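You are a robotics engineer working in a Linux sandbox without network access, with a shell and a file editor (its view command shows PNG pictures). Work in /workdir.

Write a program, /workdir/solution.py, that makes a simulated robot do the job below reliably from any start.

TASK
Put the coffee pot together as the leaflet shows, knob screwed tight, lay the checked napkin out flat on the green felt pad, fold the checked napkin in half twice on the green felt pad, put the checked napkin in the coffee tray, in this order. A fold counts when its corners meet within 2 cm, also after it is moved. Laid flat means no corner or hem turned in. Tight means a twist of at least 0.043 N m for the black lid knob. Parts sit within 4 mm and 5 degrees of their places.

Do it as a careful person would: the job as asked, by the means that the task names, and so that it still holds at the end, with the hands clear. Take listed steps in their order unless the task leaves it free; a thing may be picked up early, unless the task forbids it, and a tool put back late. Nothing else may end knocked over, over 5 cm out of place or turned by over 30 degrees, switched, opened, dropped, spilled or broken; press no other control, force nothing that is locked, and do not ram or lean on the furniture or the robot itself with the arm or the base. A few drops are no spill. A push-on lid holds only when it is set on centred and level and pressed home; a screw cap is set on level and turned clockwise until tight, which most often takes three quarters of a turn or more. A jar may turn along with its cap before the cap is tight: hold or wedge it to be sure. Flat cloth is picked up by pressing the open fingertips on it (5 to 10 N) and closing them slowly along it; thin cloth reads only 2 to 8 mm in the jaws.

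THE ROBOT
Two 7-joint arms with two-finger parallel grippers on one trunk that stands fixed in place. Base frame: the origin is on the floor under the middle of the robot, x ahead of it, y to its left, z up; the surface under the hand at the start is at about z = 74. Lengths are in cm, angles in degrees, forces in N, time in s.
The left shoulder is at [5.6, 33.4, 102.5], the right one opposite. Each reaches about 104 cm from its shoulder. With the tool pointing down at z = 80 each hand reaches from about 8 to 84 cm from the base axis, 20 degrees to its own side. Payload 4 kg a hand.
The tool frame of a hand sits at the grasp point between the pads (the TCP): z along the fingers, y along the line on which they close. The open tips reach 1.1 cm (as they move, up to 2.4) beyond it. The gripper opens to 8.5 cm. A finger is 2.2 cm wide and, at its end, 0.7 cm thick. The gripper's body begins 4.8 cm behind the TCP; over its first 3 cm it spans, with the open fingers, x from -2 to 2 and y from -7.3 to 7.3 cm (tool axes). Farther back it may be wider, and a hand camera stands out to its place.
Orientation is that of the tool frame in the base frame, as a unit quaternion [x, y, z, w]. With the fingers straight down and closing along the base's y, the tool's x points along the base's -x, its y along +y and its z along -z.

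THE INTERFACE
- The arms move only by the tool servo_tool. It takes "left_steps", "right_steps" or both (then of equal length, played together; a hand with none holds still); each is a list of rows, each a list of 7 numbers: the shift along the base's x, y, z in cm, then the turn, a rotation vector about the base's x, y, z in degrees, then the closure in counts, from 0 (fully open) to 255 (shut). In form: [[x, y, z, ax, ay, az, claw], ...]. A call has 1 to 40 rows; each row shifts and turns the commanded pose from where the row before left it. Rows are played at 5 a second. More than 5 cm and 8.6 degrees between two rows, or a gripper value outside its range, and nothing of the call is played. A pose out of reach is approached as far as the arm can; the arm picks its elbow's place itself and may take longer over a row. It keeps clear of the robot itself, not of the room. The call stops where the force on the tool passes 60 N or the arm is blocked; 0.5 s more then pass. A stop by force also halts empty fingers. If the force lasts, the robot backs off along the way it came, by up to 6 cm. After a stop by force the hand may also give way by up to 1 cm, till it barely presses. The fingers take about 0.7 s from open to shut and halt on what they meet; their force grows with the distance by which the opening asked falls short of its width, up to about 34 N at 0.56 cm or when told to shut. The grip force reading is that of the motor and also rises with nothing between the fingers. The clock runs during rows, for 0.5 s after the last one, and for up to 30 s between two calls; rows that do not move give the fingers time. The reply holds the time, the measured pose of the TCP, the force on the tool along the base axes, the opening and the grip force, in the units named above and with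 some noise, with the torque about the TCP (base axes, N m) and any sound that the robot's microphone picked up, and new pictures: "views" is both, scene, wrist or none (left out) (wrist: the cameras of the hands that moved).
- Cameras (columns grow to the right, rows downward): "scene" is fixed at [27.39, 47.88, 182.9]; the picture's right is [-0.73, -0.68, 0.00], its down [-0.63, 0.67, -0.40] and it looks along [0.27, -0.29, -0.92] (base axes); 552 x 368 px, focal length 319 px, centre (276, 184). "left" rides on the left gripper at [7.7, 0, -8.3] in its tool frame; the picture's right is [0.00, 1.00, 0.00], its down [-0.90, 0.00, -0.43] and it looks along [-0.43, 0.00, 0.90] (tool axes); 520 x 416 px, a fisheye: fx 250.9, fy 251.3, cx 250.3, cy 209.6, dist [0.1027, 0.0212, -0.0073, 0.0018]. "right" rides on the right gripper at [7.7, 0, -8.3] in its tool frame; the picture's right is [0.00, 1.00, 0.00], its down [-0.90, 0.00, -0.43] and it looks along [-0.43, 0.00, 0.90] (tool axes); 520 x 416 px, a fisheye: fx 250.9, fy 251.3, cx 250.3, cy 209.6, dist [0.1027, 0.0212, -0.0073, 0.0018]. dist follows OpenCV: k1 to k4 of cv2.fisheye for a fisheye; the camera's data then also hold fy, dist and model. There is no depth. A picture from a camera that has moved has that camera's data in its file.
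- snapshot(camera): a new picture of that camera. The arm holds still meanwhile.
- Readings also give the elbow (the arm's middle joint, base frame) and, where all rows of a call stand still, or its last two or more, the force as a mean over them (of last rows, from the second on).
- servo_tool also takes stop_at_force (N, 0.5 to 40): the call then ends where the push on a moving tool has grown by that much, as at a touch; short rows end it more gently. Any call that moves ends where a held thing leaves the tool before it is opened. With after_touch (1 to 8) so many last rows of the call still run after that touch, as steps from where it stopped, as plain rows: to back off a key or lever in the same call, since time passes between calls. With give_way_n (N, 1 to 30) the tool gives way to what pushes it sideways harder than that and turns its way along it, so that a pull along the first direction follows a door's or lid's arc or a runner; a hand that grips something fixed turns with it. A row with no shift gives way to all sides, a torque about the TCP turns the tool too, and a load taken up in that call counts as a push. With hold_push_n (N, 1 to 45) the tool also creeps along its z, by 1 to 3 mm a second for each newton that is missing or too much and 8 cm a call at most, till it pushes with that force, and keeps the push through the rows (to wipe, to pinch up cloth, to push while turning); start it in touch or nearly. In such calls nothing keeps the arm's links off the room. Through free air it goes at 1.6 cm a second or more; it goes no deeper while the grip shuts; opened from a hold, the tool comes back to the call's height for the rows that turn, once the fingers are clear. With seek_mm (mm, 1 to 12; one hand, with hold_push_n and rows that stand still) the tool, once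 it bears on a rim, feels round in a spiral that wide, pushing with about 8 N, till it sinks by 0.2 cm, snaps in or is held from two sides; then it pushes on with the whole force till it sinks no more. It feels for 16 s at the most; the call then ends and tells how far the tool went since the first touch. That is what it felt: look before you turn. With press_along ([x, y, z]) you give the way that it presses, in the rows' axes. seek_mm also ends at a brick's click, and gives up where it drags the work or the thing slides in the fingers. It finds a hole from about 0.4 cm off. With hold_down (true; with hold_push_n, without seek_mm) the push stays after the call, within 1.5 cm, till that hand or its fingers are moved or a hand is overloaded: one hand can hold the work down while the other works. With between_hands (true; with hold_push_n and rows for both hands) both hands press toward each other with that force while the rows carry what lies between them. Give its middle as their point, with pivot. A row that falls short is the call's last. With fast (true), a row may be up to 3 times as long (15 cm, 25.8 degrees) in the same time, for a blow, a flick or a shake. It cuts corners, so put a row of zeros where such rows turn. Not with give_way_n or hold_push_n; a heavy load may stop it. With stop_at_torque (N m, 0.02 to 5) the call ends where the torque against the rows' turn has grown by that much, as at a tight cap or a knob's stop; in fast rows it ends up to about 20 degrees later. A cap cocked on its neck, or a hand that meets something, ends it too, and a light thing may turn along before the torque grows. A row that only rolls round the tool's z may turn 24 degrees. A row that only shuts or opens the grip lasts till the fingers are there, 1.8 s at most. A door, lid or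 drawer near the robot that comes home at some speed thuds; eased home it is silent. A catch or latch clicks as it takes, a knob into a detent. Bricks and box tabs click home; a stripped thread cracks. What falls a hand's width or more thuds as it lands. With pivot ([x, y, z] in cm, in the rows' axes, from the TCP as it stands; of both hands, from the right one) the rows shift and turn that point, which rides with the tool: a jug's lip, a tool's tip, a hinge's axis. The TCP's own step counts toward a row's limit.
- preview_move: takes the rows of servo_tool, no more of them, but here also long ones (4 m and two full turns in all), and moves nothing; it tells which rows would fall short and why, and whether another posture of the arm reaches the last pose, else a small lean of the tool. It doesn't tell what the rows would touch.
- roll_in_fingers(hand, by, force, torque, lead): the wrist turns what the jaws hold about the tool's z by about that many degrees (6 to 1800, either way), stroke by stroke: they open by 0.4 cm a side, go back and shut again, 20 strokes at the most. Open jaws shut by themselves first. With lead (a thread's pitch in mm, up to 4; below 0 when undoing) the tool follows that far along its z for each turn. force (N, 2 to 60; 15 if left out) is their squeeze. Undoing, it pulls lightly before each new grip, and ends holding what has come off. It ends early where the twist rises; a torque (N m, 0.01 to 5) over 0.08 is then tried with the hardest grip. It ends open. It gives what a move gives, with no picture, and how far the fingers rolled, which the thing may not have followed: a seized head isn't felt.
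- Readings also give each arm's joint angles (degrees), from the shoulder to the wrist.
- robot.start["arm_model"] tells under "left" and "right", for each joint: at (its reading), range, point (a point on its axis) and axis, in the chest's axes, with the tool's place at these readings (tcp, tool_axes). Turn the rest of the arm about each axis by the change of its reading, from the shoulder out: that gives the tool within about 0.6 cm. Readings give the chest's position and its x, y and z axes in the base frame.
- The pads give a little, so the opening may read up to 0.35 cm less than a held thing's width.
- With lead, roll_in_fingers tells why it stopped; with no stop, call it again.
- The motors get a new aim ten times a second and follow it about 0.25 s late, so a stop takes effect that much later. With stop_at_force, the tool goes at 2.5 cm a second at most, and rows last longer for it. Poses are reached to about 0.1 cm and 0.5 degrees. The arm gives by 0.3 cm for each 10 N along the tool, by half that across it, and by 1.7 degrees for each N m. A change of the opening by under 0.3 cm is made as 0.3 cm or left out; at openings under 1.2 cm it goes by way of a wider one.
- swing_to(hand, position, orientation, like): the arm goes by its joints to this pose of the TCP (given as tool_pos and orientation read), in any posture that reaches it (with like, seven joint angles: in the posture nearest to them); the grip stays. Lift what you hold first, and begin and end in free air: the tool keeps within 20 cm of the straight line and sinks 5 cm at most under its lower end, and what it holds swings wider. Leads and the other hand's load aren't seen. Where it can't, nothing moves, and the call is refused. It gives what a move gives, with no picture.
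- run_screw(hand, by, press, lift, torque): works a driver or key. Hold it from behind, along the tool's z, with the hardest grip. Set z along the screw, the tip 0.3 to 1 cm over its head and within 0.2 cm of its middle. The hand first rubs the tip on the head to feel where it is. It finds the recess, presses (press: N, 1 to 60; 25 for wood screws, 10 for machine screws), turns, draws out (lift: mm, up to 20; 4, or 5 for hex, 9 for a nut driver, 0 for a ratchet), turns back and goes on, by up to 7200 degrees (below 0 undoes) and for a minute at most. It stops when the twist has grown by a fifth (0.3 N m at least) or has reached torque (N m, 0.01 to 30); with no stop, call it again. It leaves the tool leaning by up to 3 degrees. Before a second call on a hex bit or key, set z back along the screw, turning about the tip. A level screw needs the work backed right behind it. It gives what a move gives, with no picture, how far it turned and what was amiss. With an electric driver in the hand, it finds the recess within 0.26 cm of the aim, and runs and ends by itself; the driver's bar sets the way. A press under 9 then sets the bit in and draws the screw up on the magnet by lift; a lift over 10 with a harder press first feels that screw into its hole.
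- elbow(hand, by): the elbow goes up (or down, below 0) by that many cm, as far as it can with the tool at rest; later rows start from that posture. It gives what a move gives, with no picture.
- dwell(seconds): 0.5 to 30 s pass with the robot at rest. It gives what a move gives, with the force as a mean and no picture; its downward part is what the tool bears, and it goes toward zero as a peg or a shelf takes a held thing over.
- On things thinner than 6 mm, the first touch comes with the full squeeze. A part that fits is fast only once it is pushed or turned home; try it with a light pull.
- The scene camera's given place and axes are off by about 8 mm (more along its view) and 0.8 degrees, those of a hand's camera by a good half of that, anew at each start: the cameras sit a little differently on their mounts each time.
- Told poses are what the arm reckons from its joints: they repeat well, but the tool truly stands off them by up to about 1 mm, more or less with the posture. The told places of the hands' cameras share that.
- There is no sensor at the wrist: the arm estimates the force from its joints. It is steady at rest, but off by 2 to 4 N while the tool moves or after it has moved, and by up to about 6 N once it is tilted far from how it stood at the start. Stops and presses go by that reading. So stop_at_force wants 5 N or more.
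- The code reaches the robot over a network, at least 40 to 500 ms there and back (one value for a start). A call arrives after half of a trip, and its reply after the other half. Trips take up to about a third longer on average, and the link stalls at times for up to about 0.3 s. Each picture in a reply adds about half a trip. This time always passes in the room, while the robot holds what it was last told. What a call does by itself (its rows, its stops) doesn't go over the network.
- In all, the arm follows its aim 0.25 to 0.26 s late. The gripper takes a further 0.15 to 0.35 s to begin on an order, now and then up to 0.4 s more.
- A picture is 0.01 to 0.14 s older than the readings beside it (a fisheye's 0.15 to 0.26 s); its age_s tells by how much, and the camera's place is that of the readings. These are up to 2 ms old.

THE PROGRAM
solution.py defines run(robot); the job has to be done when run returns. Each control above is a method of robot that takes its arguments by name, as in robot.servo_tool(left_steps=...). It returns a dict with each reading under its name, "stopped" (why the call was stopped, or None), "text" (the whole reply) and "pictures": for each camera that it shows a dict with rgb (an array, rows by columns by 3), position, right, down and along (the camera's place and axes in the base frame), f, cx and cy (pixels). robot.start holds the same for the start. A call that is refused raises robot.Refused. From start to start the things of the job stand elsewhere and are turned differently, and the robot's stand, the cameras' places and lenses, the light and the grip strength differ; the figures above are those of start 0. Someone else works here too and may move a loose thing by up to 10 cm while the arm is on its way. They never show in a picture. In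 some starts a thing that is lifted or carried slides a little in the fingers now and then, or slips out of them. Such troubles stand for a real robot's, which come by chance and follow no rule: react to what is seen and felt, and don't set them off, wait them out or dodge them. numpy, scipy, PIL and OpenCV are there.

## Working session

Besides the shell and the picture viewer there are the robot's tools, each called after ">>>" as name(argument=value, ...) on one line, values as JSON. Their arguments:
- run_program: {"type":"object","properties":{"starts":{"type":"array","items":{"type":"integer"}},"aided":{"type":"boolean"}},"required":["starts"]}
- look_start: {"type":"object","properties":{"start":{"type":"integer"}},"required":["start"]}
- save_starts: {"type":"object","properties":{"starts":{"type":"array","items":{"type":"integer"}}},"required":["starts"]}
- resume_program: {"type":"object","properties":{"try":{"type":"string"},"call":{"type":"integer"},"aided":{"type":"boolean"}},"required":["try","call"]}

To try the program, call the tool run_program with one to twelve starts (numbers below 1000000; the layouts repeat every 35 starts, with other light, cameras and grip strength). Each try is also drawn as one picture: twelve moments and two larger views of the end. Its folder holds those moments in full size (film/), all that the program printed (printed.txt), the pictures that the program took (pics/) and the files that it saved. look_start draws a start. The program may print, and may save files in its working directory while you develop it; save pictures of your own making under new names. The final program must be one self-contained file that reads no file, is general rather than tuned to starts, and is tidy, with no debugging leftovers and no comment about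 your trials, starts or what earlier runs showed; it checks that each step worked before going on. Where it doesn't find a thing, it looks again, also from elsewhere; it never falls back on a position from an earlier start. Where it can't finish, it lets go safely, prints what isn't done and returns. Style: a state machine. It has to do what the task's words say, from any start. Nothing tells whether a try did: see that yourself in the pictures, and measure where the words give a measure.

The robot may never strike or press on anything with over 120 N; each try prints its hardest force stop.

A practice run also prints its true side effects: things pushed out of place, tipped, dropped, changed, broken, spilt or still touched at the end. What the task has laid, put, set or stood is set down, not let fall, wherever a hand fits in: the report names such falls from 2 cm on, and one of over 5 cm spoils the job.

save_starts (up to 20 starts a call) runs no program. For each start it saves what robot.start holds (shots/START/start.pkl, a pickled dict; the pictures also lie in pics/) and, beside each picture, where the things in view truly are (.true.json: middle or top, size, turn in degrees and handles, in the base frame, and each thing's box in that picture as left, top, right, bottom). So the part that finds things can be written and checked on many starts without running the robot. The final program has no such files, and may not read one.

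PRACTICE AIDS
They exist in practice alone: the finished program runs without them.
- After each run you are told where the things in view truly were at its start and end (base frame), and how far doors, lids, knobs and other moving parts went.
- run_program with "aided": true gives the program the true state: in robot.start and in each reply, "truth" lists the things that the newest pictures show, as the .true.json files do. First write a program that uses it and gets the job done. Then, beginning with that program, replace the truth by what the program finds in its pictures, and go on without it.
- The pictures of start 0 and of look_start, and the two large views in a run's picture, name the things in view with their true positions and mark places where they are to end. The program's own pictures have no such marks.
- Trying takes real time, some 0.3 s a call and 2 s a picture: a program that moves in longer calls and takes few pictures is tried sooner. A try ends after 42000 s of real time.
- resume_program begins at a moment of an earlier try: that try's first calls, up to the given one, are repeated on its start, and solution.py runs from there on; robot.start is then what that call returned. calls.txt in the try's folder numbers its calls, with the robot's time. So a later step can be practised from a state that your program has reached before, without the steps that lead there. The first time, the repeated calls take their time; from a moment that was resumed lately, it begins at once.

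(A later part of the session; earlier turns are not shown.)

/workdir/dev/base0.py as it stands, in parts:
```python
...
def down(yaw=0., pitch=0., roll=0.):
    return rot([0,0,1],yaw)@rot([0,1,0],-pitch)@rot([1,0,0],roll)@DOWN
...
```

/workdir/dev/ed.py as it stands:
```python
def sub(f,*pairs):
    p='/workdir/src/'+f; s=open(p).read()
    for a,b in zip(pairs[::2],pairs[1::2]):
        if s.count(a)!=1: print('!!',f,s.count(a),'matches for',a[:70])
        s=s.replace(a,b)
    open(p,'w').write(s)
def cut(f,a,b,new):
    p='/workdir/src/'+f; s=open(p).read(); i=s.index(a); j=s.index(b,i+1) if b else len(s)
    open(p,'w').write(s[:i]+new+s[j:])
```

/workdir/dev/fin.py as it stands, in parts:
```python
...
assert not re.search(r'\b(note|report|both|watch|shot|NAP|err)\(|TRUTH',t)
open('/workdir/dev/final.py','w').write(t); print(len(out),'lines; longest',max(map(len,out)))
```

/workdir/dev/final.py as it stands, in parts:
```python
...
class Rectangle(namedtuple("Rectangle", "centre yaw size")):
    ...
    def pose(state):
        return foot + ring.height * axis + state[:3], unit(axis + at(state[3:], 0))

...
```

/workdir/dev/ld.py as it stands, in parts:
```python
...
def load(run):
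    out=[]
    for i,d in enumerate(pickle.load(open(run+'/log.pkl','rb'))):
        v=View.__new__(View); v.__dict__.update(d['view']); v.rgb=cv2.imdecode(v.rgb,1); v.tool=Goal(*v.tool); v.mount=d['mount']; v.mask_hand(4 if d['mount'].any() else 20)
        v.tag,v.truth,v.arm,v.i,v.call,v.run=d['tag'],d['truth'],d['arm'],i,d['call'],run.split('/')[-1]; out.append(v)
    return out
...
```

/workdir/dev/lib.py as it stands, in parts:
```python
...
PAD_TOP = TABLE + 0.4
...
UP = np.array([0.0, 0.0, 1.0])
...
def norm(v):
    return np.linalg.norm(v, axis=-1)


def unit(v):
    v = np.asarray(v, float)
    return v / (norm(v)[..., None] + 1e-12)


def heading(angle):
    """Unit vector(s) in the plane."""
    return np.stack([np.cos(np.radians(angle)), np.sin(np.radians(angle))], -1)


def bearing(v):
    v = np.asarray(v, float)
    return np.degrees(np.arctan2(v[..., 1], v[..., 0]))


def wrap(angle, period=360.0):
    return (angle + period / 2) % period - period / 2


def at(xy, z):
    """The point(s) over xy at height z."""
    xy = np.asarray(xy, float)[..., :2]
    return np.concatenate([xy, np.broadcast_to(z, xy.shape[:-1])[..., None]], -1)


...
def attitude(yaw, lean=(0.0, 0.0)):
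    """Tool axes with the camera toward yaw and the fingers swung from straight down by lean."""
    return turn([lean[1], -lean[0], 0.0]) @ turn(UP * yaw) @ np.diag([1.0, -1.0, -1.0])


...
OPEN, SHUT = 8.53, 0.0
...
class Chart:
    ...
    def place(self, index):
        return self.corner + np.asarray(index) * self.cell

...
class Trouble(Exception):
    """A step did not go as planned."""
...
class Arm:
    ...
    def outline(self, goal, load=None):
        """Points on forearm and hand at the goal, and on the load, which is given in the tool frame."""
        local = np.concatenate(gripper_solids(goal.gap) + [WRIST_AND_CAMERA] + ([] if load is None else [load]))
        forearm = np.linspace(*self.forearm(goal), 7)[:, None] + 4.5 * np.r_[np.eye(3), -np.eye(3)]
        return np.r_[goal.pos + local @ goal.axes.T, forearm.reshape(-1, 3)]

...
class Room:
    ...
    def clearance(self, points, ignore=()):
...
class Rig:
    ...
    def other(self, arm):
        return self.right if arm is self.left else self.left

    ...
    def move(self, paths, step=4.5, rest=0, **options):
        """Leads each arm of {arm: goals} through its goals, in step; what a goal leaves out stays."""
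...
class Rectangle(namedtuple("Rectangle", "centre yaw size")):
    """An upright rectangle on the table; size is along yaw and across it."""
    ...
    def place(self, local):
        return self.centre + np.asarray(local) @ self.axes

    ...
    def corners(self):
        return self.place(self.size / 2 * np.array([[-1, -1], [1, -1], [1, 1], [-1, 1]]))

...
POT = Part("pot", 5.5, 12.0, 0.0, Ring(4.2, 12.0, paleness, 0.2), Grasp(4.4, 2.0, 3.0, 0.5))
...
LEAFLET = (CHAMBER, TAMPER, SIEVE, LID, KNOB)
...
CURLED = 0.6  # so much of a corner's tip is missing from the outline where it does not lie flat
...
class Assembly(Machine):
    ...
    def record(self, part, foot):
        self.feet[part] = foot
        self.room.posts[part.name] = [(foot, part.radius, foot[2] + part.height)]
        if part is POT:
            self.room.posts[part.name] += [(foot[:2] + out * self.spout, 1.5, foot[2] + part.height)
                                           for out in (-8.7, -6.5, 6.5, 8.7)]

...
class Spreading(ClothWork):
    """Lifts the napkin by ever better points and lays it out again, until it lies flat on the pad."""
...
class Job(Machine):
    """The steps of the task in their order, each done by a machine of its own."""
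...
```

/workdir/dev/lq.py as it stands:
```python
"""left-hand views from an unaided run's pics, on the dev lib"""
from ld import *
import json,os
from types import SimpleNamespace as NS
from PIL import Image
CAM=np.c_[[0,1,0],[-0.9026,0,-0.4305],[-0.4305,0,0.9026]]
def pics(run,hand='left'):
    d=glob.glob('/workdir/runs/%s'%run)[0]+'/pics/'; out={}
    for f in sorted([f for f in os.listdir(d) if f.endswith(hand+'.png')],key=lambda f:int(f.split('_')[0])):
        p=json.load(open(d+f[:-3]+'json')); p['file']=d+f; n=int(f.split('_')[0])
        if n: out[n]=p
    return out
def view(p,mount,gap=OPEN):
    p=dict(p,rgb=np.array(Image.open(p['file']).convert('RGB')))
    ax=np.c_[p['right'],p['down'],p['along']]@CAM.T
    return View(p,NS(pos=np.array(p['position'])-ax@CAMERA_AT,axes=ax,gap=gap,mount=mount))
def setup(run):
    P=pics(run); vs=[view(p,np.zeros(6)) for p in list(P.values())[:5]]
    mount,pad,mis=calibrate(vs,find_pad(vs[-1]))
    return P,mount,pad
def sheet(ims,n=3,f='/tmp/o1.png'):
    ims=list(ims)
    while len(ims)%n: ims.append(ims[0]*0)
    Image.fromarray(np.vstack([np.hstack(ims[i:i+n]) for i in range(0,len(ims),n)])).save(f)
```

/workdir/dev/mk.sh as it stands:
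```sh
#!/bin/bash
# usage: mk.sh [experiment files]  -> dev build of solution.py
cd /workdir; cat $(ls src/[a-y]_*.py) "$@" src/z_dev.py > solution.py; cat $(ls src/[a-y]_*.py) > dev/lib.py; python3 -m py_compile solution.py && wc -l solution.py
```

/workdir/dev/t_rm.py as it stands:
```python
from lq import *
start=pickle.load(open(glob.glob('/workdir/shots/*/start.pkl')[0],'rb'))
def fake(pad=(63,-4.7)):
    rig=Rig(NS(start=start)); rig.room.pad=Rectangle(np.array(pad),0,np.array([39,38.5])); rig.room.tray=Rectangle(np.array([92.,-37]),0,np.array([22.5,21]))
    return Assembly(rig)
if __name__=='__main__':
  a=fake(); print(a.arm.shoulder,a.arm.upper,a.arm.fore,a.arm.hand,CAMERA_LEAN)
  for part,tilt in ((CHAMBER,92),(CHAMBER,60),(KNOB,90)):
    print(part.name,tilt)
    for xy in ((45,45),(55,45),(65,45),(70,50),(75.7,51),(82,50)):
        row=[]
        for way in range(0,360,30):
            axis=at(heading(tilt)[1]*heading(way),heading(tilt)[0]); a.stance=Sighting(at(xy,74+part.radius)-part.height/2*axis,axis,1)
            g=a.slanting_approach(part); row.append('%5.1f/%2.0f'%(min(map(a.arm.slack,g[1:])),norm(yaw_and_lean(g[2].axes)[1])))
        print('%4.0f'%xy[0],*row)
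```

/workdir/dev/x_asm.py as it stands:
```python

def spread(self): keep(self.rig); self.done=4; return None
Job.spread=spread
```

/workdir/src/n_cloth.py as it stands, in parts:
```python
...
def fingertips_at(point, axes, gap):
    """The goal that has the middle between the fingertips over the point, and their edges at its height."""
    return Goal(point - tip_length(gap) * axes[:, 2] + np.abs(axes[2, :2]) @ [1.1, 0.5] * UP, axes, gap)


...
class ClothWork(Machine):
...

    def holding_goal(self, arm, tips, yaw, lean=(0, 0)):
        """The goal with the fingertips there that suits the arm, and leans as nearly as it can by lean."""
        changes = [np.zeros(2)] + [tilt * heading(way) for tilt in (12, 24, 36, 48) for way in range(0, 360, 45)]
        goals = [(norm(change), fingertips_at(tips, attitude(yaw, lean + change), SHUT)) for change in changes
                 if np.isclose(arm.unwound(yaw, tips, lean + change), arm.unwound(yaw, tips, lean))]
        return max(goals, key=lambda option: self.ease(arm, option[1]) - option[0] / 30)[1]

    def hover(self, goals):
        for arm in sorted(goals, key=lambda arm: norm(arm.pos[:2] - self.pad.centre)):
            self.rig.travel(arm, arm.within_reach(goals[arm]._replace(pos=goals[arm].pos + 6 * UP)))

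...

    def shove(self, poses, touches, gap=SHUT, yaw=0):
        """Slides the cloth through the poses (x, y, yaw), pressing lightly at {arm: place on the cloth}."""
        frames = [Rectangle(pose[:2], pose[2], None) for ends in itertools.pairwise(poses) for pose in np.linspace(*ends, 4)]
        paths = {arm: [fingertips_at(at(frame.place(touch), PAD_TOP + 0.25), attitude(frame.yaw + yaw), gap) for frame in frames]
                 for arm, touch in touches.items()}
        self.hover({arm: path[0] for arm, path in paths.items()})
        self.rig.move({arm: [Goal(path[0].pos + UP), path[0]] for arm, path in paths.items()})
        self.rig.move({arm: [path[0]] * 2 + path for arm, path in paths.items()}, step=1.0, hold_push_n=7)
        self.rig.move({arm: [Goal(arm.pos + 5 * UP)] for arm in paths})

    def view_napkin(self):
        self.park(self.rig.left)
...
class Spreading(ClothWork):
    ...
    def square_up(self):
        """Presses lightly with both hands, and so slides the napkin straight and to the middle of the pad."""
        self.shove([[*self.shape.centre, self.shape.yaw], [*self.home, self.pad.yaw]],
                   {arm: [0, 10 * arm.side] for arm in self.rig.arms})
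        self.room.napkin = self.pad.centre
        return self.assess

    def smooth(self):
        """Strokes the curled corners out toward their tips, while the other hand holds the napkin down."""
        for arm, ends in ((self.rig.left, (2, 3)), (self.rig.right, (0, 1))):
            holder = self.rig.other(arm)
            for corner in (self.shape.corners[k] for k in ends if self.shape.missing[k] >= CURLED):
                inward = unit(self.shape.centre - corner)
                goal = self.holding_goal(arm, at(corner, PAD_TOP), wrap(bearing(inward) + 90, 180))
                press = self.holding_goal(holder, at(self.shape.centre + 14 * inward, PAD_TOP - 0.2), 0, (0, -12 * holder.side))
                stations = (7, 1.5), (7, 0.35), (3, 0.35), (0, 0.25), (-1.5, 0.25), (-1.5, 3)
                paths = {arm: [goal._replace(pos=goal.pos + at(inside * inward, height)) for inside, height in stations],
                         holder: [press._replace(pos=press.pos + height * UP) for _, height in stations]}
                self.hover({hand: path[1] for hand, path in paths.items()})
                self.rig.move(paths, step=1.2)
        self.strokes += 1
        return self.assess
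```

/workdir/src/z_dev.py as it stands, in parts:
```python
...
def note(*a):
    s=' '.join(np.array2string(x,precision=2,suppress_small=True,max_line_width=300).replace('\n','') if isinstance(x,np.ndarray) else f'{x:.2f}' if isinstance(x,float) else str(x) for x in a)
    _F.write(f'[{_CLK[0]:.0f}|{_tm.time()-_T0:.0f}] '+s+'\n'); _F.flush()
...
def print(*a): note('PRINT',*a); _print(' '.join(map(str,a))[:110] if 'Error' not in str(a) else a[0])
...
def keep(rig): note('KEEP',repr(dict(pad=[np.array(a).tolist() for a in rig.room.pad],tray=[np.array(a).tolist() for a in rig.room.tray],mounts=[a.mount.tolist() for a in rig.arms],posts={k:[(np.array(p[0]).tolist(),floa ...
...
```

```bash
cd /workdir; sed -n 1,112p src/o_fold.py; cat dev/t_31b.py; cat dev/x_cloth.py
```

```text
NEAR, FAR = [3, 0], [2, 1]  # the left and right corners of a Quadrangle's ends
JAWS_OUT = 1.2  # from the table's edge to the middle of the jaws
CREEP = ((0.1, 0.2), (0.3, 0.25))  # by which the upper layers of each fold go on, ahead and to the left, as they settle


def side_goal(arm, tips, lean, flip, gap=SHUT, toe=0.0):
    """The goal with the fingertips there, pointing inward from the arm's own side.

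    flip rolls the jaws away from the robot, and toe turns the fingers away from it.
    """
    axes = turn(UP * arm.side * toe) @ attitude(arm.side * flip, (0, -arm.side * lean))
    return Goal(tips - tip_length(gap) * axes[:, 2], axes, gap)


def carried(points, marks, moved):
    """Where two points go when the two marks that they belong to are moved."""
    return Rectangle(moved, bearing(moved[0] - moved[1]) - bearing(marks[0] - marks[1]), None).place(points - marks)


class EdgeWork(ClothWork):
    """Slides the napkin's near end just over the table's edge, where the jaws can take its corners by their faces.

    The napkin has been folded so many times. Its end overhangs by so much, and the fingertips reach in by bite.
    """

    patience = 16
    folds, bite = 0, 2.3

    def __init__(self, rig, leeway):
        super().__init__(rig)
        self.hands, self.leeway = rig.arms, leeway
        self.cloth = self.shape = self.ends = None
        self.turned = self.folds == 0

    @property
    def length(self):
        return SIDE / 2 if self.folds == 2 else SIDE

    @property
    def overhang(self):
        """More layers need more of it, and droop less. After a miss it is varied."""
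        return (1.1, 1.7, 2.2)[self.folds] + (0, 0.35, -0.35)[self.visits["recover"]]

    @property
    def piece(self):
        """The Rectangle that stands on the near corners."""
        left, right = self.ends
        yaw = float(wrap(bearing(left - right) - 90))
        return Rectangle((left + right + self.length * heading(yaw)) / 2, yaw, np.array([self.length, norm(left - right)]))

    def measure(self):
        self.cloth = self.look_at_cloth()
        self.shape = self.cloth.quadrangle()
        self.ends = self.shape.corners[NEAR]

    def check_size(self, folds, lengthwise):
        report("FOLD%d" % folds, self.shape)
        wanted = SIDE / np.array([(1, 1), (1, 2) if lengthwise else (2, 1), (2, 2)][folds])
        if np.abs(self.shape.hems - np.tile(wanted * 1.015, 2)).max() > 2 or self.shape.waviness > 2:
            raise Spoilt("the napkin does not lie as it should after %d folds" % folds)

    def follow(self, views, end, expected, reach):
        """Where the two corners of one end have got to since the piece was measured, by the pattern near them."""
        corners = self.shape.corners[end]
        marks = Rectangle(corners, self.shape.yaw, None).place(np.array([(8, 4), (-4, 4), (-4, -4), (8, -4)])[end])
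        moved = [find_again(self.cloth.view, view, at(mark, PAD_TOP + 0.12 * 2 ** self.folds), guess, reach)[0]
                 for view, mark, guess in zip(views, marks, carried(marks, corners, expected))]
        return carried(corners, marks, np.array(moved))

    def slide(self, *poses):
        """Moves the piece through the poses: folded by the spread fingers of one hand, whole by two hands at its leading end."""
        if self.folds:
            self.shove(poses, {self.rig.right: [0.5, 0]}, 8.4, -90 * (self.folds == 1))
        else:
            lead = 8 if poses[-1][0] > poses[0][0] + 1 else -8
            self.shove(poses, {arm: [lead, 10 * arm.side] for arm in self.rig.arms})
        self.room.napkin = np.array(poses[-1][:2])

    def at_edge(self, *stations):
        """Paths that take the lower fingertips through the stations.

        A station is: out from the table's edge, in from the cloth's side, height, gap and toe.
        """
        def goal(arm, side, out, inside, height, gap, toe):
            lower = side_goal(arm, at(self.pad.place([TABLE_EDGE - out, side - arm.side * inside]), TABLE + height), 55, 0, gap, toe)
            return lower._replace(pos=lower.pos + arm.side * gap / 2 * lower.axes[:, 1])

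        sides = dict(zip(self.rig.arms, (self.ends - self.pad.centre) @ self.pad.axes[1]))
        return {arm: [goal(arm, sides[arm], *station) for station in stations] for arm in self.hands}

    # The states.

    def begin(self):
        return self.assess

    def recover(self):
        following = super().recover()
        if self.visits["recover"] > 2:
            raise Spoilt("the napkin's end cannot be taken")
        return following

    def assess(self):
        self.measure()
        if self.turned and self.pad.beyond(self.ends).max() > 0:
            return self.draw_back
        self.check_size(self.folds, self.turned)
        return self.slide_to_edge if self.turned else self.quarter_turn

    def draw_back(self):
        self.slide(*([*self.shape.centre + ahead * self.pad.axes[0], self.shape.yaw] for ahead in (0, 7)))
from t_rm import *
import lp
P,R,m,room=lp.setup('117_start31'); L,ml,_=setup('117_start31'); print(list(L)[:22])
pot=np.array([71.3,30.0,74]); ks=list(L)
print('spout',bearing(spout_line([view(L[k],ml) for k in ks[5:8]],pot)))
a=fake(room.pad.centre); a.room.tray=room.tray; a.spout=heading(93)
for p in (POT,)+LEAFLET: a.record(p,pot+p.seat*UP)
s=Spreading(a.rig); rig=a.rig
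for n in (606,614,621):
    v=view([p for p in R if p['n']==n][0],m); sh=Cloth(v,room.pad.centre,a.room).quadrangle(); print(n,sh.corners.round(1).tolist(),sh.missing)
    if n==614:
      for arm,k in ((rig.left,2),(rig.left,3),(rig.right,0),(rig.right,1)):
        corner=sh.corners[k]; holder=rig.other(arm)
        inward = unit(sh.centre - corner)
        goal = s.holding_goal(arm, at(corner, PAD_TOP), wrap(bearing(inward) + 90, 180))
        press = s.holding_goal(holder, at(sh.centre + 14 * inward, PAD_TOP - 0.2), 0, (0, -12 * holder.side))
        stations = (7, 1.5), (7, 0.35), (3, 0.35), (0, 0.25), (-1.5, 0.25), (-1.5, 3)
        print(k,yaw_and_lean(goal.axes),[round(float(a.room.clearance(arm.outline(goal._replace(pos=goal.pos + at(i * inward, h))))),1) for i,h in stations],yaw_and_lean(press.axes),a.room.clearance(holder.outline(press)))
        for who,g in ((arm,goal._replace(pos=goal.pos+at(-1.5*inward,3))),(holder,press._replace(pos=press.pos+3*UP))):
            if who is rig.left:
                who.pos,who.axes,who.asked_gap=g; way=[g]+rig.route(who,s.rest_goal(who))
                print('  park',[w.pos.round(0).tolist() for w in way],[round(float(min(a.room.clearance(who.outline(h)) for h in goals_between(who,p,q,60))),1) for p,q in itertools.pairwise(way)])
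sheet([view(L[k],ml).rgb for k in ks[5:9]]+[view([p for p in R if p['n']==n][0],m).rgb for n in (614,621)])

PICS=0
def fake_pot(rig):
    t=TRUTH['blue enamel pot']; c=np.array(t['centre'][:2])
    rig.room.posts['pot']=[(c,5.5,86.),(c,4.6,94),(c,1.5,97)]+[(c+o*heading(t['yaw']),1.5,86.) for o in(-8.7,-6.5,6.5,8.7)]
def assemble(self):
    fake_pot(self.rig); keep(self.rig); return self.spread
Job.assemble=assemble; Job.patience=3; Spreading.patience=24
```

```bash
cd /workdir; cat > /tmp/e1.py <<'EOF'
import sys; sys.path.insert(0,'/workdir/dev')
from ed import *
cut('n_cloth.py','''    def shove(self, poses''','''        self.hover({arm: path[0] for arm, path in paths.items()})''','''    def shove(self, poses, touches, gap=SHUT, yaw=0):
        """Slides the cloth through the poses (x, y, yaw), pressing lightly as near {arm: place on the cloth} as there is room."""
        frames = [Rectangle(pose[:2], pose[2], None) for ends in itertools.pairwise(poses) for pose in np.linspace(*ends, 4)]
        for shift in np.linspace((0, 0), (-9, -3), 4):
            paths = {arm: [fingertips_at(at(frame.place(touch + shift), PAD_TOP + 0.25), attitude(frame.yaw + yaw), gap)
                           for frame in frames] for arm, touch in touches.items()}
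            if self.is_clear(paths):
                break
        else:
            raise Trouble("there is no room to slide the napkin")
''')
sub('n_cloth.py','''    def holding_goal(self, arm, tips, yaw, lean=(0, 0)):
''','''    def is_clear(self, paths):
        return all(self.room.clearance(arm.outline(goal)) > 0.7 for arm, path in paths.items() for goal in path)

    def holding_goal(self, arm, tips, yaw, lean=(0, 0)):
''','''    # The states.

    def begin(self):
        self.laid = False
''','''    def stroking_paths(self, arm, corner, centre):
        """Paths on which the arm strokes a corner out toward its tip, while the other hand holds the napkin down."""
        holder, inward = self.rig.other(arm), unit(centre - corner)
        end = self.holding_goal(arm, at(corner - 1.5 * inward, PAD_TOP), wrap(bearing(inward) + 90, 180))
        press = self.holding_goal(holder, at(centre + 14 * inward, PAD_TOP - 0.2), 0, (0, -12 * holder.side))
        stations = (8.5, 1.5), (8.5, 0.35), (4.5, 0.35), (1.5, 0.25), (0, 0.25), (0, 3)
        return {arm: [end._replace(pos=end.pos + at(inside * inward, height)) for inside, height in stations],
                holder: [press._replace(pos=press.pos + height * UP) for _, height in stations]}

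    def slide(self, *poses):
        self.shove(poses, {arm: [0, 10 * arm.side] for arm in self.rig.arms})

    # The states.

    def begin(self):
        self.laid = False
''','''        self.shove([[*self.shape.centre, self.shape.yaw], [*self.home, self.pad.yaw]],
                   {arm: [0, 10 * arm.side] for arm in self.rig.arms})
''','''        self.slide([*self.shape.centre, self.shape.yaw], [*self.home, self.pad.yaw])
''')
cut('n_cloth.py','''    def smooth(self):''',None,'''    def smooth(self):
        """Strokes the curled corners flat. One that lies too near the pot or the tray is first drawn away from it."""
        shape, centre = self.shape, self.shape.centre
        for k in np.flatnonzero(shape.missing >= CURLED):
            arm = self.rig.left if k > 1 else self.rig.right
            for shift in np.outer((0, 3, 6), unit(shape.centre - shape.corners[k])):
                paths = self.stroking_paths(arm, shape.corners[k] + shift, shape.centre + shift)
                note("STROKE", k, shift, self.is_clear(paths))
                if self.is_clear(paths):
                    before, centre = centre, shape.centre + shift
                    if norm(centre - before) > 1:
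                        self.slide([*before, shape.yaw], [*centre, shape.yaw])
                    self.hover({hand: path[1] for hand, path in paths.items()})
                    self.rig.move(paths, step=1.2)
                    break
        self.strokes += 1
        return self.assess
''')
EOF
python3 /tmp/e1.py; dev/mk.sh dev/x_asm.py; cd dev; ls ../shots | wc -l; python3 - <<'EOF'
import glob,re
# truth of the layouts from shots
import json
print(sorted(int(d.split('/')[-1]) for d in glob.glob('/workdir/shots/*')))
f=glob.glob('/workdir/shots/1/pics/*scene*.true.json')[0]; t=json.load(open(f)); print(str(t)[:600])
EOF
```

```text
2294 solution.py
20
[0, 1, 2, 3, 4, 5, 6, 7, 8, 9, 10, 11, 12, 13, 14, 15, 16, 17, 18, 19]
{'time_s': 0.0, 'things': [{'name': 'blue enamel pot', 'centre': [65.6, 41.9, 80.0], 'size': [19.3, 11.0, 12.0], 'yaw': -3.0, 'tilt': 0, 'foot_top_z': [74.0, 86.0], 'box': [181, 198, 218, 239]}, {'name': 'filter chamber', 'centre': [72.8, 59.4, 78.0], 'size': [9.2, 9.2, 8.0], 'yaw': 3.0, 'tilt': 0, 'foot_top_z': [74.0, 82.0], 'box': [130, 227, 164, 258]}, {'name': 'coffee tamper', 'centre': [58.7, 53.6, 76.7], 'size': [6.6, 6.6, 5.5], 'yaw': -78.0, 'tilt': 0, 'foot_top_z': [74.0, 79.5], 'box': [181, 252, 200, 272]}, {'name': 'water sieve', 'centre': [44.7, 63.5, 74.9], 'size': [9.2, 9.2, 1.9],
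```

```bash
cd /workdir/dev; cat > t_gd.py <<'EOF'
from t_rm import *
cases=[]
for s in range(20):
    t={a['name']:a for a in json.load(open(glob.glob('/workdir/shots/%d/pics/*scene*.true.json'%s)[0]))['things']}
    try: cases.append((s,t['green felt pad'],t['blue enamel pot'],t['coffee tray']))
    except KeyError: pass
for s,pad,pot,tray in cases:
  for yaw in (pot['yaw'],75):
    pc=np.array((pad.get('centre') or pad['top'])[:2]); a=fake(pc); a.room.tray=Rectangle(np.array((tray.get('centre') or tray['top'])[:2]),tray['yaw'],np.array([22.5,21])); a.spout=heading(yaw)
    for p in (POT,)+LEAFLET: a.record(p,at(pot['centre'],74+p.seat))
    sp=Spreading(a.rig); out=[]
    for c in (sp.home,pc+[2,2]):
        R=Rectangle(c,0,np.array([31.2,31.2])); row=''
        for k in range(4):
            arm=a.rig.left if k>1 else a.rig.right
            row+=str(next((d for d in (0,3,6) if sp.is_clear(sp.stroking_paths(arm,R.corners[k]+d*unit(c-R.corners[k]),c+d*unit(c-R.corners[k])))),'X'))
        for lead in (0,8):
            row+=' %s'%next((i for i,sh in enumerate(np.linspace((0,0),(-9,-3),4)) if sp.is_clear({arm:[fingertips_at(at(c+sh+[lead,10*arm.side],PAD_TOP+.25),attitude(0),0)] for arm in a.rig.arms})),'X')
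        out.append(row)
    print(s,np.round(pot['centre'][:2]-pc),yaw,out,end=' | ')
  print()
EOF
python3 t_gd.py
```

```text
0 [10. 26.] 4.0 ['0000 0 0', '0000 0 0'] | 0 [10. 26.] 75 ['0000 0 1', '0000 0 2'] | 
1 [ 8. 27.] -3.0 ['0000 0 0', '0000 0 0'] | 1 [ 8. 27.] 75 ['0000 0 0', '0000 1 0'] | 
2 [11. 26.] 4.0 ['0000 0 0', '0000 0 0'] | 2 [11. 26.] 75 ['0000 0 1', '0000 0 2'] | 
3 [ 8. 25.] 5.0 ['0000 0 0', '0000 0 0'] | 3 [ 8. 25.] 75 ['0000 0 1', '0000 1 3'] | 
4 [ 5. 25.] 3.0 ['0000 0 0', '0003 0 0'] | 4 [ 5. 25.] 75 ['0000 1 0', '0000 2 0'] | 
5 [ 4. 24.] 24.0 ['0000 0 0', '0003 1 0'] | 5 [ 4. 24.] 75 ['0000 1 0', '0000 2 0'] | 
6 [ 8. 26.] -23.0 ['0000 0 0', '0000 0 0'] | 6 [ 8. 26.] 75 ['0000 0 1', '0000 1 3'] | 
7 [10. 25.] -3.0 ['0000 0 0', '0000 0 1'] | 7 [10. 25.] 75 ['0000 0 1', '0000 1 2'] | 
8 [13. 28.] 0.0 ['0000 0 0', '0000 0 0'] | 8 [13. 28.] 75 ['0000 0 0', '0000 0 1'] | 
9 [ 7. 24.] 15.0 ['0000 0 0', '0003 0 1'] | 9 [ 7. 24.] 75 ['0000 0 2', '0000 1 X'] | 
10 [ 6. 29.] -15.0 ['0000 0 0', '0000 0 0'] | 10 [ 6. 29.] 75 ['0000 0 0', '0000 1 0'] | 
11 [13. 26.] 2.0 ['0000 0 0', '0000 0 0'] | 11 [13. 26.] 75 ['0030 0 0', '00X0 0 2'] | 
12 [ 9. 25.] 17.0 ['0000 0 0', '0000 0 1'] | 12 [ 9. 25.] 75 ['0000 0 1', '0000 1 3'] | 
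13 [ 6. 29.] -17.0 ['0000 0 0', '0000 0 0'] | 13 [ 6. 29.] 75 ['0000 0 0', '0000 1 0'] | 
14 [ 7. 25.] 8.0 ['0000 0 0', '0000 0 0'] | 14 [ 7. 25.] 75 ['0000 0 1', '0000 1 X'] | 
15 [ 8. 27.] 174.0 ['0000 0 0', '0000 0 0'] | 15 [ 8. 27.] 75 ['0000 0 0', '0000 0 3'] | 
16 [ 3. 27.] 100.0 ['0000 0 0', '0000 1 0'] | 16 [ 3. 27.] 75 ['0000 0 0', '0006 2 0'] | 
17 [ 8. 25.] -178.0 ['0000 0 0', '0000 0 1'] | 17 [ 8. 25.] 75 ['0000 0 2', '0000 1 3'] | 
18 [14. 25.] 17.0 ['0000 0 0', '0000 0 0'] | 18 [14. 25.] 75 ['0000 0 0', '0030 0 1'] | 
19 [13. 27.] 5.0 ['0000 0 0', '0000 0 0'] | 19 [13. 27.] 75 ['0000 0 0', '0030 0 2'] | 
```

```bash
cd /workdir; sed -i 's/for shift in np.linspace((0, 0), (-9, -3), 4):/for shift in np.array([(0, 0), (0, -2), (0, -4), (-4, -4), (-7, -4)]):/' src/n_cloth.py; sed -i 's/np.linspace((0,0),(-9,-3),4)/np.array([(0, 0), (0, -2), (0, -4), (-4, -4), (-7, -4)])/' dev/t_gd.py; cat > dev/x_sm.py <<'EOF'

PICS=0
def fake_pot(rig):
    t=TRUTH['blue enamel pot']; c=np.array(t['centre'][:2])
    rig.room.posts['pot']=[(c,5.5,86.),(c,4.6,94),(c,1.5,97)]+[(c+o*heading(t['yaw']),1.5,86.) for o in(-8.7,-6.5,6.5,8.7)]
def assemble(self):
    fake_pot(self.rig); keep(self.rig); return self.spread
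Job.assemble=assemble; Job.patience=3; Spreading.patience=24
_assess=Spreading.assess
def assess(s):
    r=_assess(s)
    if r is None and not getattr(s,'forced',0):
        s.forced=1; s.shape=s.shape._replace(missing=np.ones(4))
        if int(s.pad.centre[1]*100)%2:
            c=s.is_clear; n=itertools.count()
            s.is_clear=lambda p: c(p) and next(n) not in (2,3)
        return s.smooth
    return r
Spreading.assess=assess
def fold(self): self.done=4; return None
Job.fold=fold
EOF
dev/mk.sh dev/x_sm.py; cd dev; python3 t_gd.py | grep -c "X'"; grep -n "Quadrangle" ../src/f_cloth.py
```

```text
2312 solution.py
0
14:class Quadrangle(namedtuple("Quadrangle", "corners hems missing waviness")):
122:        return Quadrangle(corners, norm(hems) - 2 * HALO, norm(offsets).min(0), off_hem[between].max(initial=0))
```

>>> run_program(starts=[66,101,51,136], aided=true)

```text
start 66: the program ran to its end; ended at 608 s after 221 calls; force stops 0; side effects: none; picture: runs/120_start66/film.png
truly, at the start (base frame, cm): blue enamel pot middle [71.3, 29.7, 80.0], turned 93.0 degrees; filter chamber middle [69.8, 55.7, 78.0], turned 25.0 degrees; coffee tamper middle [57.7, 35.9, 76.7], turned -99.0 degrees; water sieve middle [41.1, 47.0, 74.9], turned -179.0 degrees; enamel lid middle [41.4, 31.6, 75.5], turned 160.0 degrees; black lid knob middle [70.8, 44.2, 75.1], turned -136.0 degrees; checked napkin middle [49.6, -21.4, 75.7], its own corners [[44.7, -12.0, 74.5], [40.7, -20.9, 74.4], [48.8, -22.6, 77.9], [51.1, -14.1, 74.1]], 21% lying open; green felt pad top [58.0, 5.3, 74.4], turned -90.0 degrees; coffee tray top [76.1, -30.9, 74.5], turned -86.0 degrees; coffee tray middle [76.1, -30.9, 75.5], turned -86.0 degrees
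truly, at the end (base frame, cm): blue enamel pot middle [71.3, 29.7, 80.0], turned 93.0 degrees; filter chamber middle [69.8, 55.7, 78.0], turned 25.0 degrees; coffee tamper middle [57.7, 35.9, 76.7], turned -99.0 degrees; water sieve middle [41.1, 47.0, 74.9], turned -179.0 degrees; enamel lid middle [41.4, 31.6, 75.5], turned 160.0 degrees; black lid knob middle [70.8, 44.2, 75.1], turned -136.0 degrees; checked napkin middle [56.9, 4.4, 74.5], its own corners [[41.5, -11.1, 75.0], [41.2, 20.2, 74.7], [72.4, 20.0, 75.2], [72.3, -10.8, 76.0]], 100% lying open; green felt pad top [58.0, 5.3, 74.4], turned -90.0 degrees; coffee tray top [76.1, -30.9, 74.5], turned -86.0 degrees
smooth: the move fell short
lay_by_two: the fingers do not hold the cloth
lay_by_two: the fingers do not hold the cloth

start 101: the program ran to its end; ended at 538 s after 220 calls; force stops 0; side effects: none; picture: runs/120_start101/film.png
truly, at the start (base frame, cm): blue enamel pot middle [71.3, 29.7, 80.0], turned 93.0 degrees; filter chamber middle [69.8, 55.7, 78.0], turned 25.0 degrees; coffee tamper middle [57.7, 35.9, 76.7], turned -99.0 degrees; water sieve middle [41.1, 47.0, 74.9], turned -179.0 degrees; enamel lid middle [41.4, 31.6, 75.5], turned 160.0 degrees; black lid knob middle [70.8, 44.2, 75.1], turned -136.0 degrees; checked napkin middle [49.6, -21.4, 75.7], its own corners [[44.7, -12.0, 74.5], [40.7, -20.9, 74.4], [48.8, -22.6, 77.9], [51.1, -14.1, 74.1]], 21% lying open; green felt pad top [58.0, 5.3, 74.4], turned -90.0 degrees; coffee tray top [76.1, -30.9, 74.5], turned -86.0 degrees
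truly, at the end (base frame, cm): blue enamel pot middle [71.3, 29.7, 80.0], turned 93.0 degrees; filter chamber middle [69.8, 55.7, 78.0], turned 25.0 degrees; coffee tamper middle [57.7, 35.9, 76.7], turned -99.0 degrees; water sieve middle [41.1, 47.0, 74.9], turned -179.0 degrees; enamel lid middle [41.4, 31.6, 75.5], turned 160.0 degrees; black lid knob middle [70.8, 44.2, 75.1], turned -136.0 degrees; checked napkin middle [56.7, 4.4, 74.5], its own corners [[41.5, -10.6, 74.7], [41.3, 20.1, 74.9], [71.6, 19.4, 74.5], [71.5, -9.9, 77.0]], 97% lying open; green felt pad top [58.0, 5.3, 74.4], turned -90.0 degrees; coffee tray top [76.1, -30.9, 74.5], turned -86.0 degrees
smooth: the move fell short
lay_by_two: the fingers do not hold the cloth

start 51: the program ran to its end; ended at 304 s after 107 calls; force stops 0; side effects: none; picture: runs/120_start51/film.png
truly, at the start (base frame, cm): blue enamel pot middle [60.8, 32.5, 80.0], turned 100.0 degrees; filter chamber middle [67.7, 55.5, 78.0], turned -172.0 degrees; coffee tamper middle [54.2, 58.2, 76.7], turned 33.0 degrees; water sieve middle [46.1, 42.8, 74.9], turned -103.0 degrees; enamel lid middle [42.9, 29.1, 75.5], turned 75.0 degrees; black lid knob middle [40.4, 58.2, 75.1], turned 112.0 degrees; checked napkin middle [51.0, -24.2, 75.6], its own corners [[43.1, -16.3, 74.1], [40.8, -23.6, 75.4], [60.7, -28.3, 74.1], [53.3, -19.2, 75.9]], 26% lying open; green felt pad top [58.0, 5.3, 74.4], turned -90.0 degrees; coffee tray top [84.9, -28.4, 74.5], turned -95.0 degrees
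truly, at the end (base frame, cm): blue enamel pot middle [60.8, 32.5, 80.0], turned 100.0 degrees; filter chamber middle [67.7, 55.5, 78.0], turned -172.0 degrees; coffee tamper middle [54.2, 58.2, 76.7], turned 33.0 degrees; water sieve middle [46.1, 42.8, 74.9], turned -103.0 degrees; enamel lid middle [42.9, 29.1, 75.5], turned 75.0 degrees; black lid knob middle [40.4, 58.2, 75.1], turned 112.0 degrees; checked napkin middle [58.3, 4.6, 74.5], its own corners [[42.9, 19.5, 75.3], [73.6, 20.0, 75.6], [74.0, -10.7, 75.0], [42.8, -11.0, 74.7]], 99% lying open; green felt pad top [58.0, 5.3, 74.4], turned -90.0 degrees; coffee tray top [84.9, -28.4, 74.5], turned -95.0 degrees
lay_by_two: no clear way for the left hand

start 136: the program ran to its end; ended at 610 s after 218 calls; force stops 0; side effects: none; picture: runs/120_start136/film.png
truly, at the start (base frame, cm): blue enamel pot middle [71.3, 29.7, 80.0], turned 93.0 degrees; filter chamber middle [69.8, 55.7, 78.0], turned 25.0 degrees; coffee tamper middle [57.7, 35.9, 76.7], turned -99.0 degrees; water sieve middle [41.1, 47.0, 74.9], turned -179.0 degrees; enamel lid middle [41.4, 31.6, 75.5], turned 160.0 degrees; black lid knob middle [70.8, 44.2, 75.1], turned -136.0 degrees; checked napkin middle [49.6, -21.4, 75.7], its own corners [[44.7, -12.0, 74.5], [40.7, -20.9, 74.4], [48.8, -22.6, 77.9], [51.1, -14.1, 74.1]], 21% lying open; green felt pad top [58.0, 5.3, 74.4], turned -90.0 degrees; coffee tray top [76.1, -30.9, 74.5], turned -86.0 degrees
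truly, at the end (base frame, cm): blue enamel pot middle [71.3, 29.7, 80.0], turned 93.0 degrees; filter chamber middle [69.8, 55.7, 78.0], turned 25.0 degrees; coffee tamper middle [57.7, 35.9, 76.7], turned -99.0 degrees; water sieve middle [41.1, 47.0, 74.9], turned -179.0 degrees; enamel lid middle [41.4, 31.6, 75.5], turned 160.0 degrees; black lid knob middle [70.8, 44.2, 75.1], turned -136.0 degrees; checked napkin middle [57.0, 3.3, 74.5], its own corners [[41.2, -12.1, 74.5], [41.5, 19.0, 74.5], [73.0, 17.9, 75.2], [72.2, -12.4, 75.3]], 98% lying open; green felt pad top [58.0, 5.3, 74.4], turned -90.0 degrees; coffee tray top [76.1, -30.9, 74.5], turned -86.0 degrees
lay_by_two: the fingers do not hold the cloth
```

```bash
cd /workdir; for s in 66 101 51 136; do echo == $s; grep -h "STATE\|STROKE\|PRINT\|CLOTH" runs/120_start$s/log.txt | grep -v "STATE assess" | sed 's/|[0-9]*\]/]/; s/\[\[.*//' | cut -c1-130 | awk '/STATE spread/,0'; done | head -190
```

```text
== 66
[69] STATE spread 1
[69] STATE begin 1
[74] CLOTH area 210.28 open 0.21 [19.39 14.47 15.34  2.25] [0.43 0.37 0.84 0.35] 5.15 
[74] STATE lay_by_one 1
[102] CLOTH area 294.97 open 0.28 [16.55 33.34 12.85 22.99] [0.08 1.85 0.99 9.11] 6.65 
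[102] STATE lay_by_one 2
[132] CLOTH area 414.56 open 0.38 [10.29 34.92 16.27 31.05] [ 0.04  1.46 10.1   1.6 ] 7.35 
[132] STATE lay_by_two 1
[175] CLOTH area 819.07 open 0.77 [30.86 22.28 32.66 27.68] [0.24 0.68 1.25 0.87] 0.43 
[175] STATE lay_by_two 2
[230] CLOTH area 1019.36 open 0.99 [31.25 31.45 31.08 31.4 ] [0.43 0.88 0.23 0.23] 0.39 
[230] STATE square_up 1
[247] CLOTH area 1004.76 open 0.97 [30.35 31.11 31.29 31.42] [0.52 0.81 0.18 0.42] 0.48 
[247] STATE smooth 1
[247] STROKE 1 [-0.  0.] True
[264] CLOTH area 1009.26 open 0.98 [30.6  31.22 31.23 31.36] [0.54 0.49 0.12 0.41] 0.38 
[264] STATE smooth 2
[264] STROKE 0 [0. 0.] True
[276] STROKE 1 [-0.  0.] True
[286] STROKE 2 [-0. -0.] False
[286] STROKE 2 [-2.15 -2.09] False
[286] STROKE 2 [-4.3  -4.18] True
[299] PRINT smooth: the move fell short
[299] STATE recover 1
[312] STATE begin 2
[318] CLOTH area 995.56 open 0.99 [31.47 30.59 30.61 31.17] [0.45 1.02 0.06 0.51] 0.34 
[318] STATE lay_by_two 3
[335] PRINT lay_by_two: the fingers do not hold the cloth
[335] STATE recover 2
[356] STATE begin 3
[359] CLOTH area 993.85 open 0.98 [31.11 30.7  30.77 31.29] [0.33 0.9  0.08 1.16] 0.26 
[359] STATE lay_by_two 4
[384] PRINT lay_by_two: the fingers do not hold the cloth
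[384] STATE recover 3
[402] STATE begin 4
[404] CLOTH area 925.09 open 1.00 [27.51 30.73 28.84 31.18] [0.16 0.77 0.09 0.97] 0.85 
[404] STATE lay_by_two 5
[453] CLOTH area 854.91 open 0.82 [23.65 31.58 28.52 30.54] [0.78 0.08 2.73 0.3 ] 0.87 
[453] STATE lay_by_two 6
[501] CLOTH area 975.40 open 0.94 [28.57 30.39 31.86 30.88] [0.36 0.23 2.64 0.78] 0.74 
[501] STATE lay_by_two 7
[552] CLOTH area 1018.49 open 0.98 [30.74 31.36 31.66 31.84] [0.55 1.99 0.25 1.61] 0.39 
[552] STATE square_up 2
[569] CLOTH area 1010.45 open 0.97 [30.86 31.2  30.92 31.84] [0.64 1.92 0.29 1.23] 0.47 
[569] STATE smooth 3
[569] STROKE 0 [0. 0.] True
[581] STROKE 1 [-0.  0.] True
[591] STROKE 3 [ 0. -0.] True
[607] CLOTH area 1039.72 open 1.00 [31.3  31.65 31.38 32.06] [0.39 0.08 0.27 0.45] 0.36 
[607] STATE fold 1
== 101
[65] STATE spread 1
[65] STATE begin 1
[70] CLOTH area 208.33 open 0.21 [16.85 13.82 15.53  7.35] [0.49 0.42 0.31 0.02] 4.16 
[70] STATE lay_by_one 1
[98] CLOTH area 462.64 open 0.44 [13.92 31.12 23.09 29.23] [ 1.1   0.65  3.   12.33] 8.68 
[98] STATE lay_by_two 1
[145] CLOTH area 759.22 open 0.74 [22.61 26.27 28.26 30.74] [0.58 0.21 0.54 0.3 ] 2.52 
[145] STATE lay_by_two 2
[190] CLOTH area 987.28 open 0.96 [30.02 31.41 31.77 30.62] [0.17 2.91 0.82 0.47] 0.72 
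[190] STATE square_up 1
[206] CLOTH area 978.86 open 0.94 [29.73 31.3  31.42 31.21] [0.43 3.06 0.78 0.37] 0.69 
[206] STATE smooth 1
[206] STROKE 1 [-0.  0.] True
[217] STROKE 2 [-0. -0.] False
[217] STROKE 2 [-2.1  -2.14] False
[217] STROKE 2 [-4.2  -4.28] True
[241] CLOTH area 990.18 open 0.98 [31.07 31.15 31.13 30.83] [0.38 1.66 0.54 0.57] 0.38 
[241] STATE square_up 2
[258] CLOTH area 1008.38 open 0.98 [30.45 31.92 31.67 31.43] [0.4  1.53 0.63 0.45] 0.40 
[258] STATE smooth 2
[258] STROKE 1 [-0.  0.] True
[269] STROKE 2 [-0. -0.] False
[269] STROKE 2 [-2.13 -2.12] False
[269] STROKE 2 [-4.25 -4.23] True
[293] CLOTH area 985.32 open 0.97 [30.99 31.22 31.27 30.88] [0.47 1.08 0.57 0.77] 0.66 
[293] STATE square_up 3
[310] CLOTH area 1005.16 open 0.97 [30.09 32.1  31.79 31.44] [0.45 0.85 0.75 0.49] 0.68 
[310] STATE smooth 3
[310] STROKE 0 [0. 0.] True
[321] STROKE 1 [-0.  0.] True
[332] STROKE 2 [-0. -0.] False
[332] STROKE 2 [-2.14 -2.1 ] False
[332] STROKE 2 [-4.29 -4.2 ] True
[343] PRINT smooth: the move fell short
[343] STATE recover 1
[358] STATE begin 2
[361] CLOTH area 982.75 open 0.97 [30.91 31.16 31.08 30.74] [0.58 1.21 0.59 0.51] 0.48 
[361] STATE lay_by_two 3
[381] PRINT lay_by_two: the fingers do not hold the cloth
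[381] STATE recover 2
[398] STATE begin 3
[401] CLOTH area 954.72 open 0.98 [28.81 31.24 30.7  31.5 ] [0.43 1.26 0.72 1.24] 0.35 
[401] STATE lay_by_two 4
[441] CLOTH area 997.99 open 0.97 [30.68 31.   31.46 31.53] [0.7  2.01 1.42 0.88] 0.40 
[441] STATE square_up 4
[458] CLOTH area 988.06 open 0.94 [30.79 30.73 30.86 31.61] [0.67 1.82 1.51 0.68] 0.43 
[458] STATE smooth 4
[458] STROKE 0 [0. 0.] True
[469] STROKE 1 [-0.  0.] True
[479] STROKE 2 [-0. -0.] False
[479] STROKE 2 [-2.08 -2.16] False
[479] STROKE 2 [-4.17 -4.32] True
[497] STROKE 3 [ 0. -0.] True
[521] CLOTH area 1012.54 open 0.98 [31.21 31.49 31.64 32.06] [1.   1.11 1.1  0.9 ] 0.38 
[521] STATE square_up 5
[538] CLOTH area 1010.61 open 0.97 [31.45 31.65 31.29 31.78] [0.72 0.92 1.15 0.68] 0.54 
[538] STATE fold 1
== 51
[69] STATE spread 1
[69] STATE begin 1
[75] CLOTH area 257.96 open 0.26 [25.27 14.88 20.94 14.33] [6.91 1.41 0.79 0.93] 7.37 
[75] STATE lay_by_one 1
[102] CLOTH area 421.36 open 0.41 [16.31 40.73  8.31 40.01] [8.6  2.47 0.8  6.39] 6.66 
[102] STATE lay_by_two 1
[107] PRINT lay_by_two: no clear way for the left hand
[107] STATE recover 1
[121] STATE begin 2
[124] CLOTH area 422.71 open 0.41 [16.41 40.76  7.66 40.13] [8.79 2.48 1.54 6.32] 6.83 
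[124] STATE lay_by_two 2
[173] CLOTH area 849.33 open 0.83 [24.01 28.16 30.62 31.06] [0.63 1.38 1.35 0.53] 1.39 
[173] STATE lay_by_two 3
[226] CLOTH area 1012.16 open 0.99 [31.58 31.27 31.11 30.96] [0.2  0.66 0.87 0.47] 0.57 
[226] STATE smooth 1
[226] STROKE 1 [-0.  0.] True
[237] STROKE 2 [-0. -0.] True
[254] CLOTH area 1019.05 open 0.99 [31.48 31.27 31.44 31.24] [0.26 0.45 0.09 0.46] 0.53 
[254] STATE smooth 2
[254] STROKE 0 [0. 0.] True
[265] STROKE 1 [-0.  0.] True
[276] STROKE 2 [-0. -0.] True
[286] STROKE 3 [ 0. -0.] True
[304] CLOTH area 1019.50 open 0.99 [31.53 31.3  31.46 31.2 ] [0.3  0.47 0.15 0.44] 0.51 
[304] STATE fold 1
== 136
[68] STATE spread 1
[68] STATE begin 1
[73] CLOTH area 206.73 open 0.21 [16.53 14.24 14.87  7.02] [0.99 0.4  0.55 0.62] 3.68 
[73] STATE lay_by_one 1
[105] CLOTH area 314.73 open 0.30 [14.88 27.01 13.54 32.56] [1.57 3.4  8.96 1.04] 6.60 
[105] STATE lay_by_two 1
[157] CLOTH area 509.42 open 0.50 [28.53 22.68 28.69 27.63] [ 3.44 15.13  1.09  0.31] 10.89 
[157] STATE lay_by_two 2
[202] CLOTH area 844.69 open 0.83 [23.68 31.74 28.68 30.36] [0.41 0.23 0.97 0.02] 0.37 
[202] STATE lay_by_two 3
[248] CLOTH area 905.29 open 0.89 [27.38 28.78 30.4  30.99] [0.63 0.58 0.74 0.63] 0.45 
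[248] STATE lay_by_two 4
[271] PRINT lay_by_two: the fingers do not hold the cloth
[271] STATE recover 1
[289] STATE begin 2
[292] CLOTH area 933.93 open 0.92 [28.72 29.48 30.89 31.07] [1.4  0.45 1.04 1.05] 0.54 
[292] STATE lay_by_two 5
[344] CLOTH area 884.38 open 0.87 [26.16 31.3  28.72 31.2 ] [1.01 0.1  0.41 0.81] 0.41 
[344] STATE lay_by_two 6
[398] CLOTH area 978.64 open 0.97 [30.61 30.09 30.78 31.26] [0.87 0.32 0.04 0.65] 0.32 
[398] STATE square_up 1
[416] CLOTH area 959.89 open 0.95 [29.55 30.36 30.71 31.53] [1.16 0.31 0.07 0.58] 0.96 
[416] STATE lay_by_two 7
[461] CLOTH area 995.40 open 0.98 [30.8  30.71 30.38 31.06] [0.66 0.87 0.54 0.25] 0.43 
[461] STATE square_up 2
[478] CLOTH area 1000.71 open 0.99 [31.19 31.1  30.07 31.37] [0.68 0.94 0.64 0.36] 0.31 
[478] STATE smooth 1
[478] STROKE 0 [0. 0.] True
[489] STROKE 1 [-0.  0.] True
[500] STROKE 2 [-0. -0.] False
[500] STROKE 2 [-2.07 -2.17] False
[500] STROKE 2 [-4.15 -4.34] True
[527] CLOTH area 984.69 open 0.99 [30.99 30.82 30.07 31.46] [0.66 0.18 0.45 0.82] 0.33 
[527] STATE square_up 3
[544] CLOTH area 1004.85 open 1.00 [30.75 31.36 30.76 31.3 ] [0.45 0.26 0.57 0.42] 0.33 
[544] STATE smooth 2
[544] STROKE 0 [0. 0.] True
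[556] STROKE 1 [-0.  0.] True
[566] STROKE 2 [-0. -0.] False
[566] STROKE 2 [-2.1  -2.14] False
[566] STROKE 2 [-4.21 -4.28] True
[585] STROKE 3 [ 0. -0.] True
[610] CLOTH area 1007.64 open 0.98 [30.93 31.33 30.72 31.39] [0.39 0.16 0.51 0.28] 0.25 
[610] STATE fold 1
```

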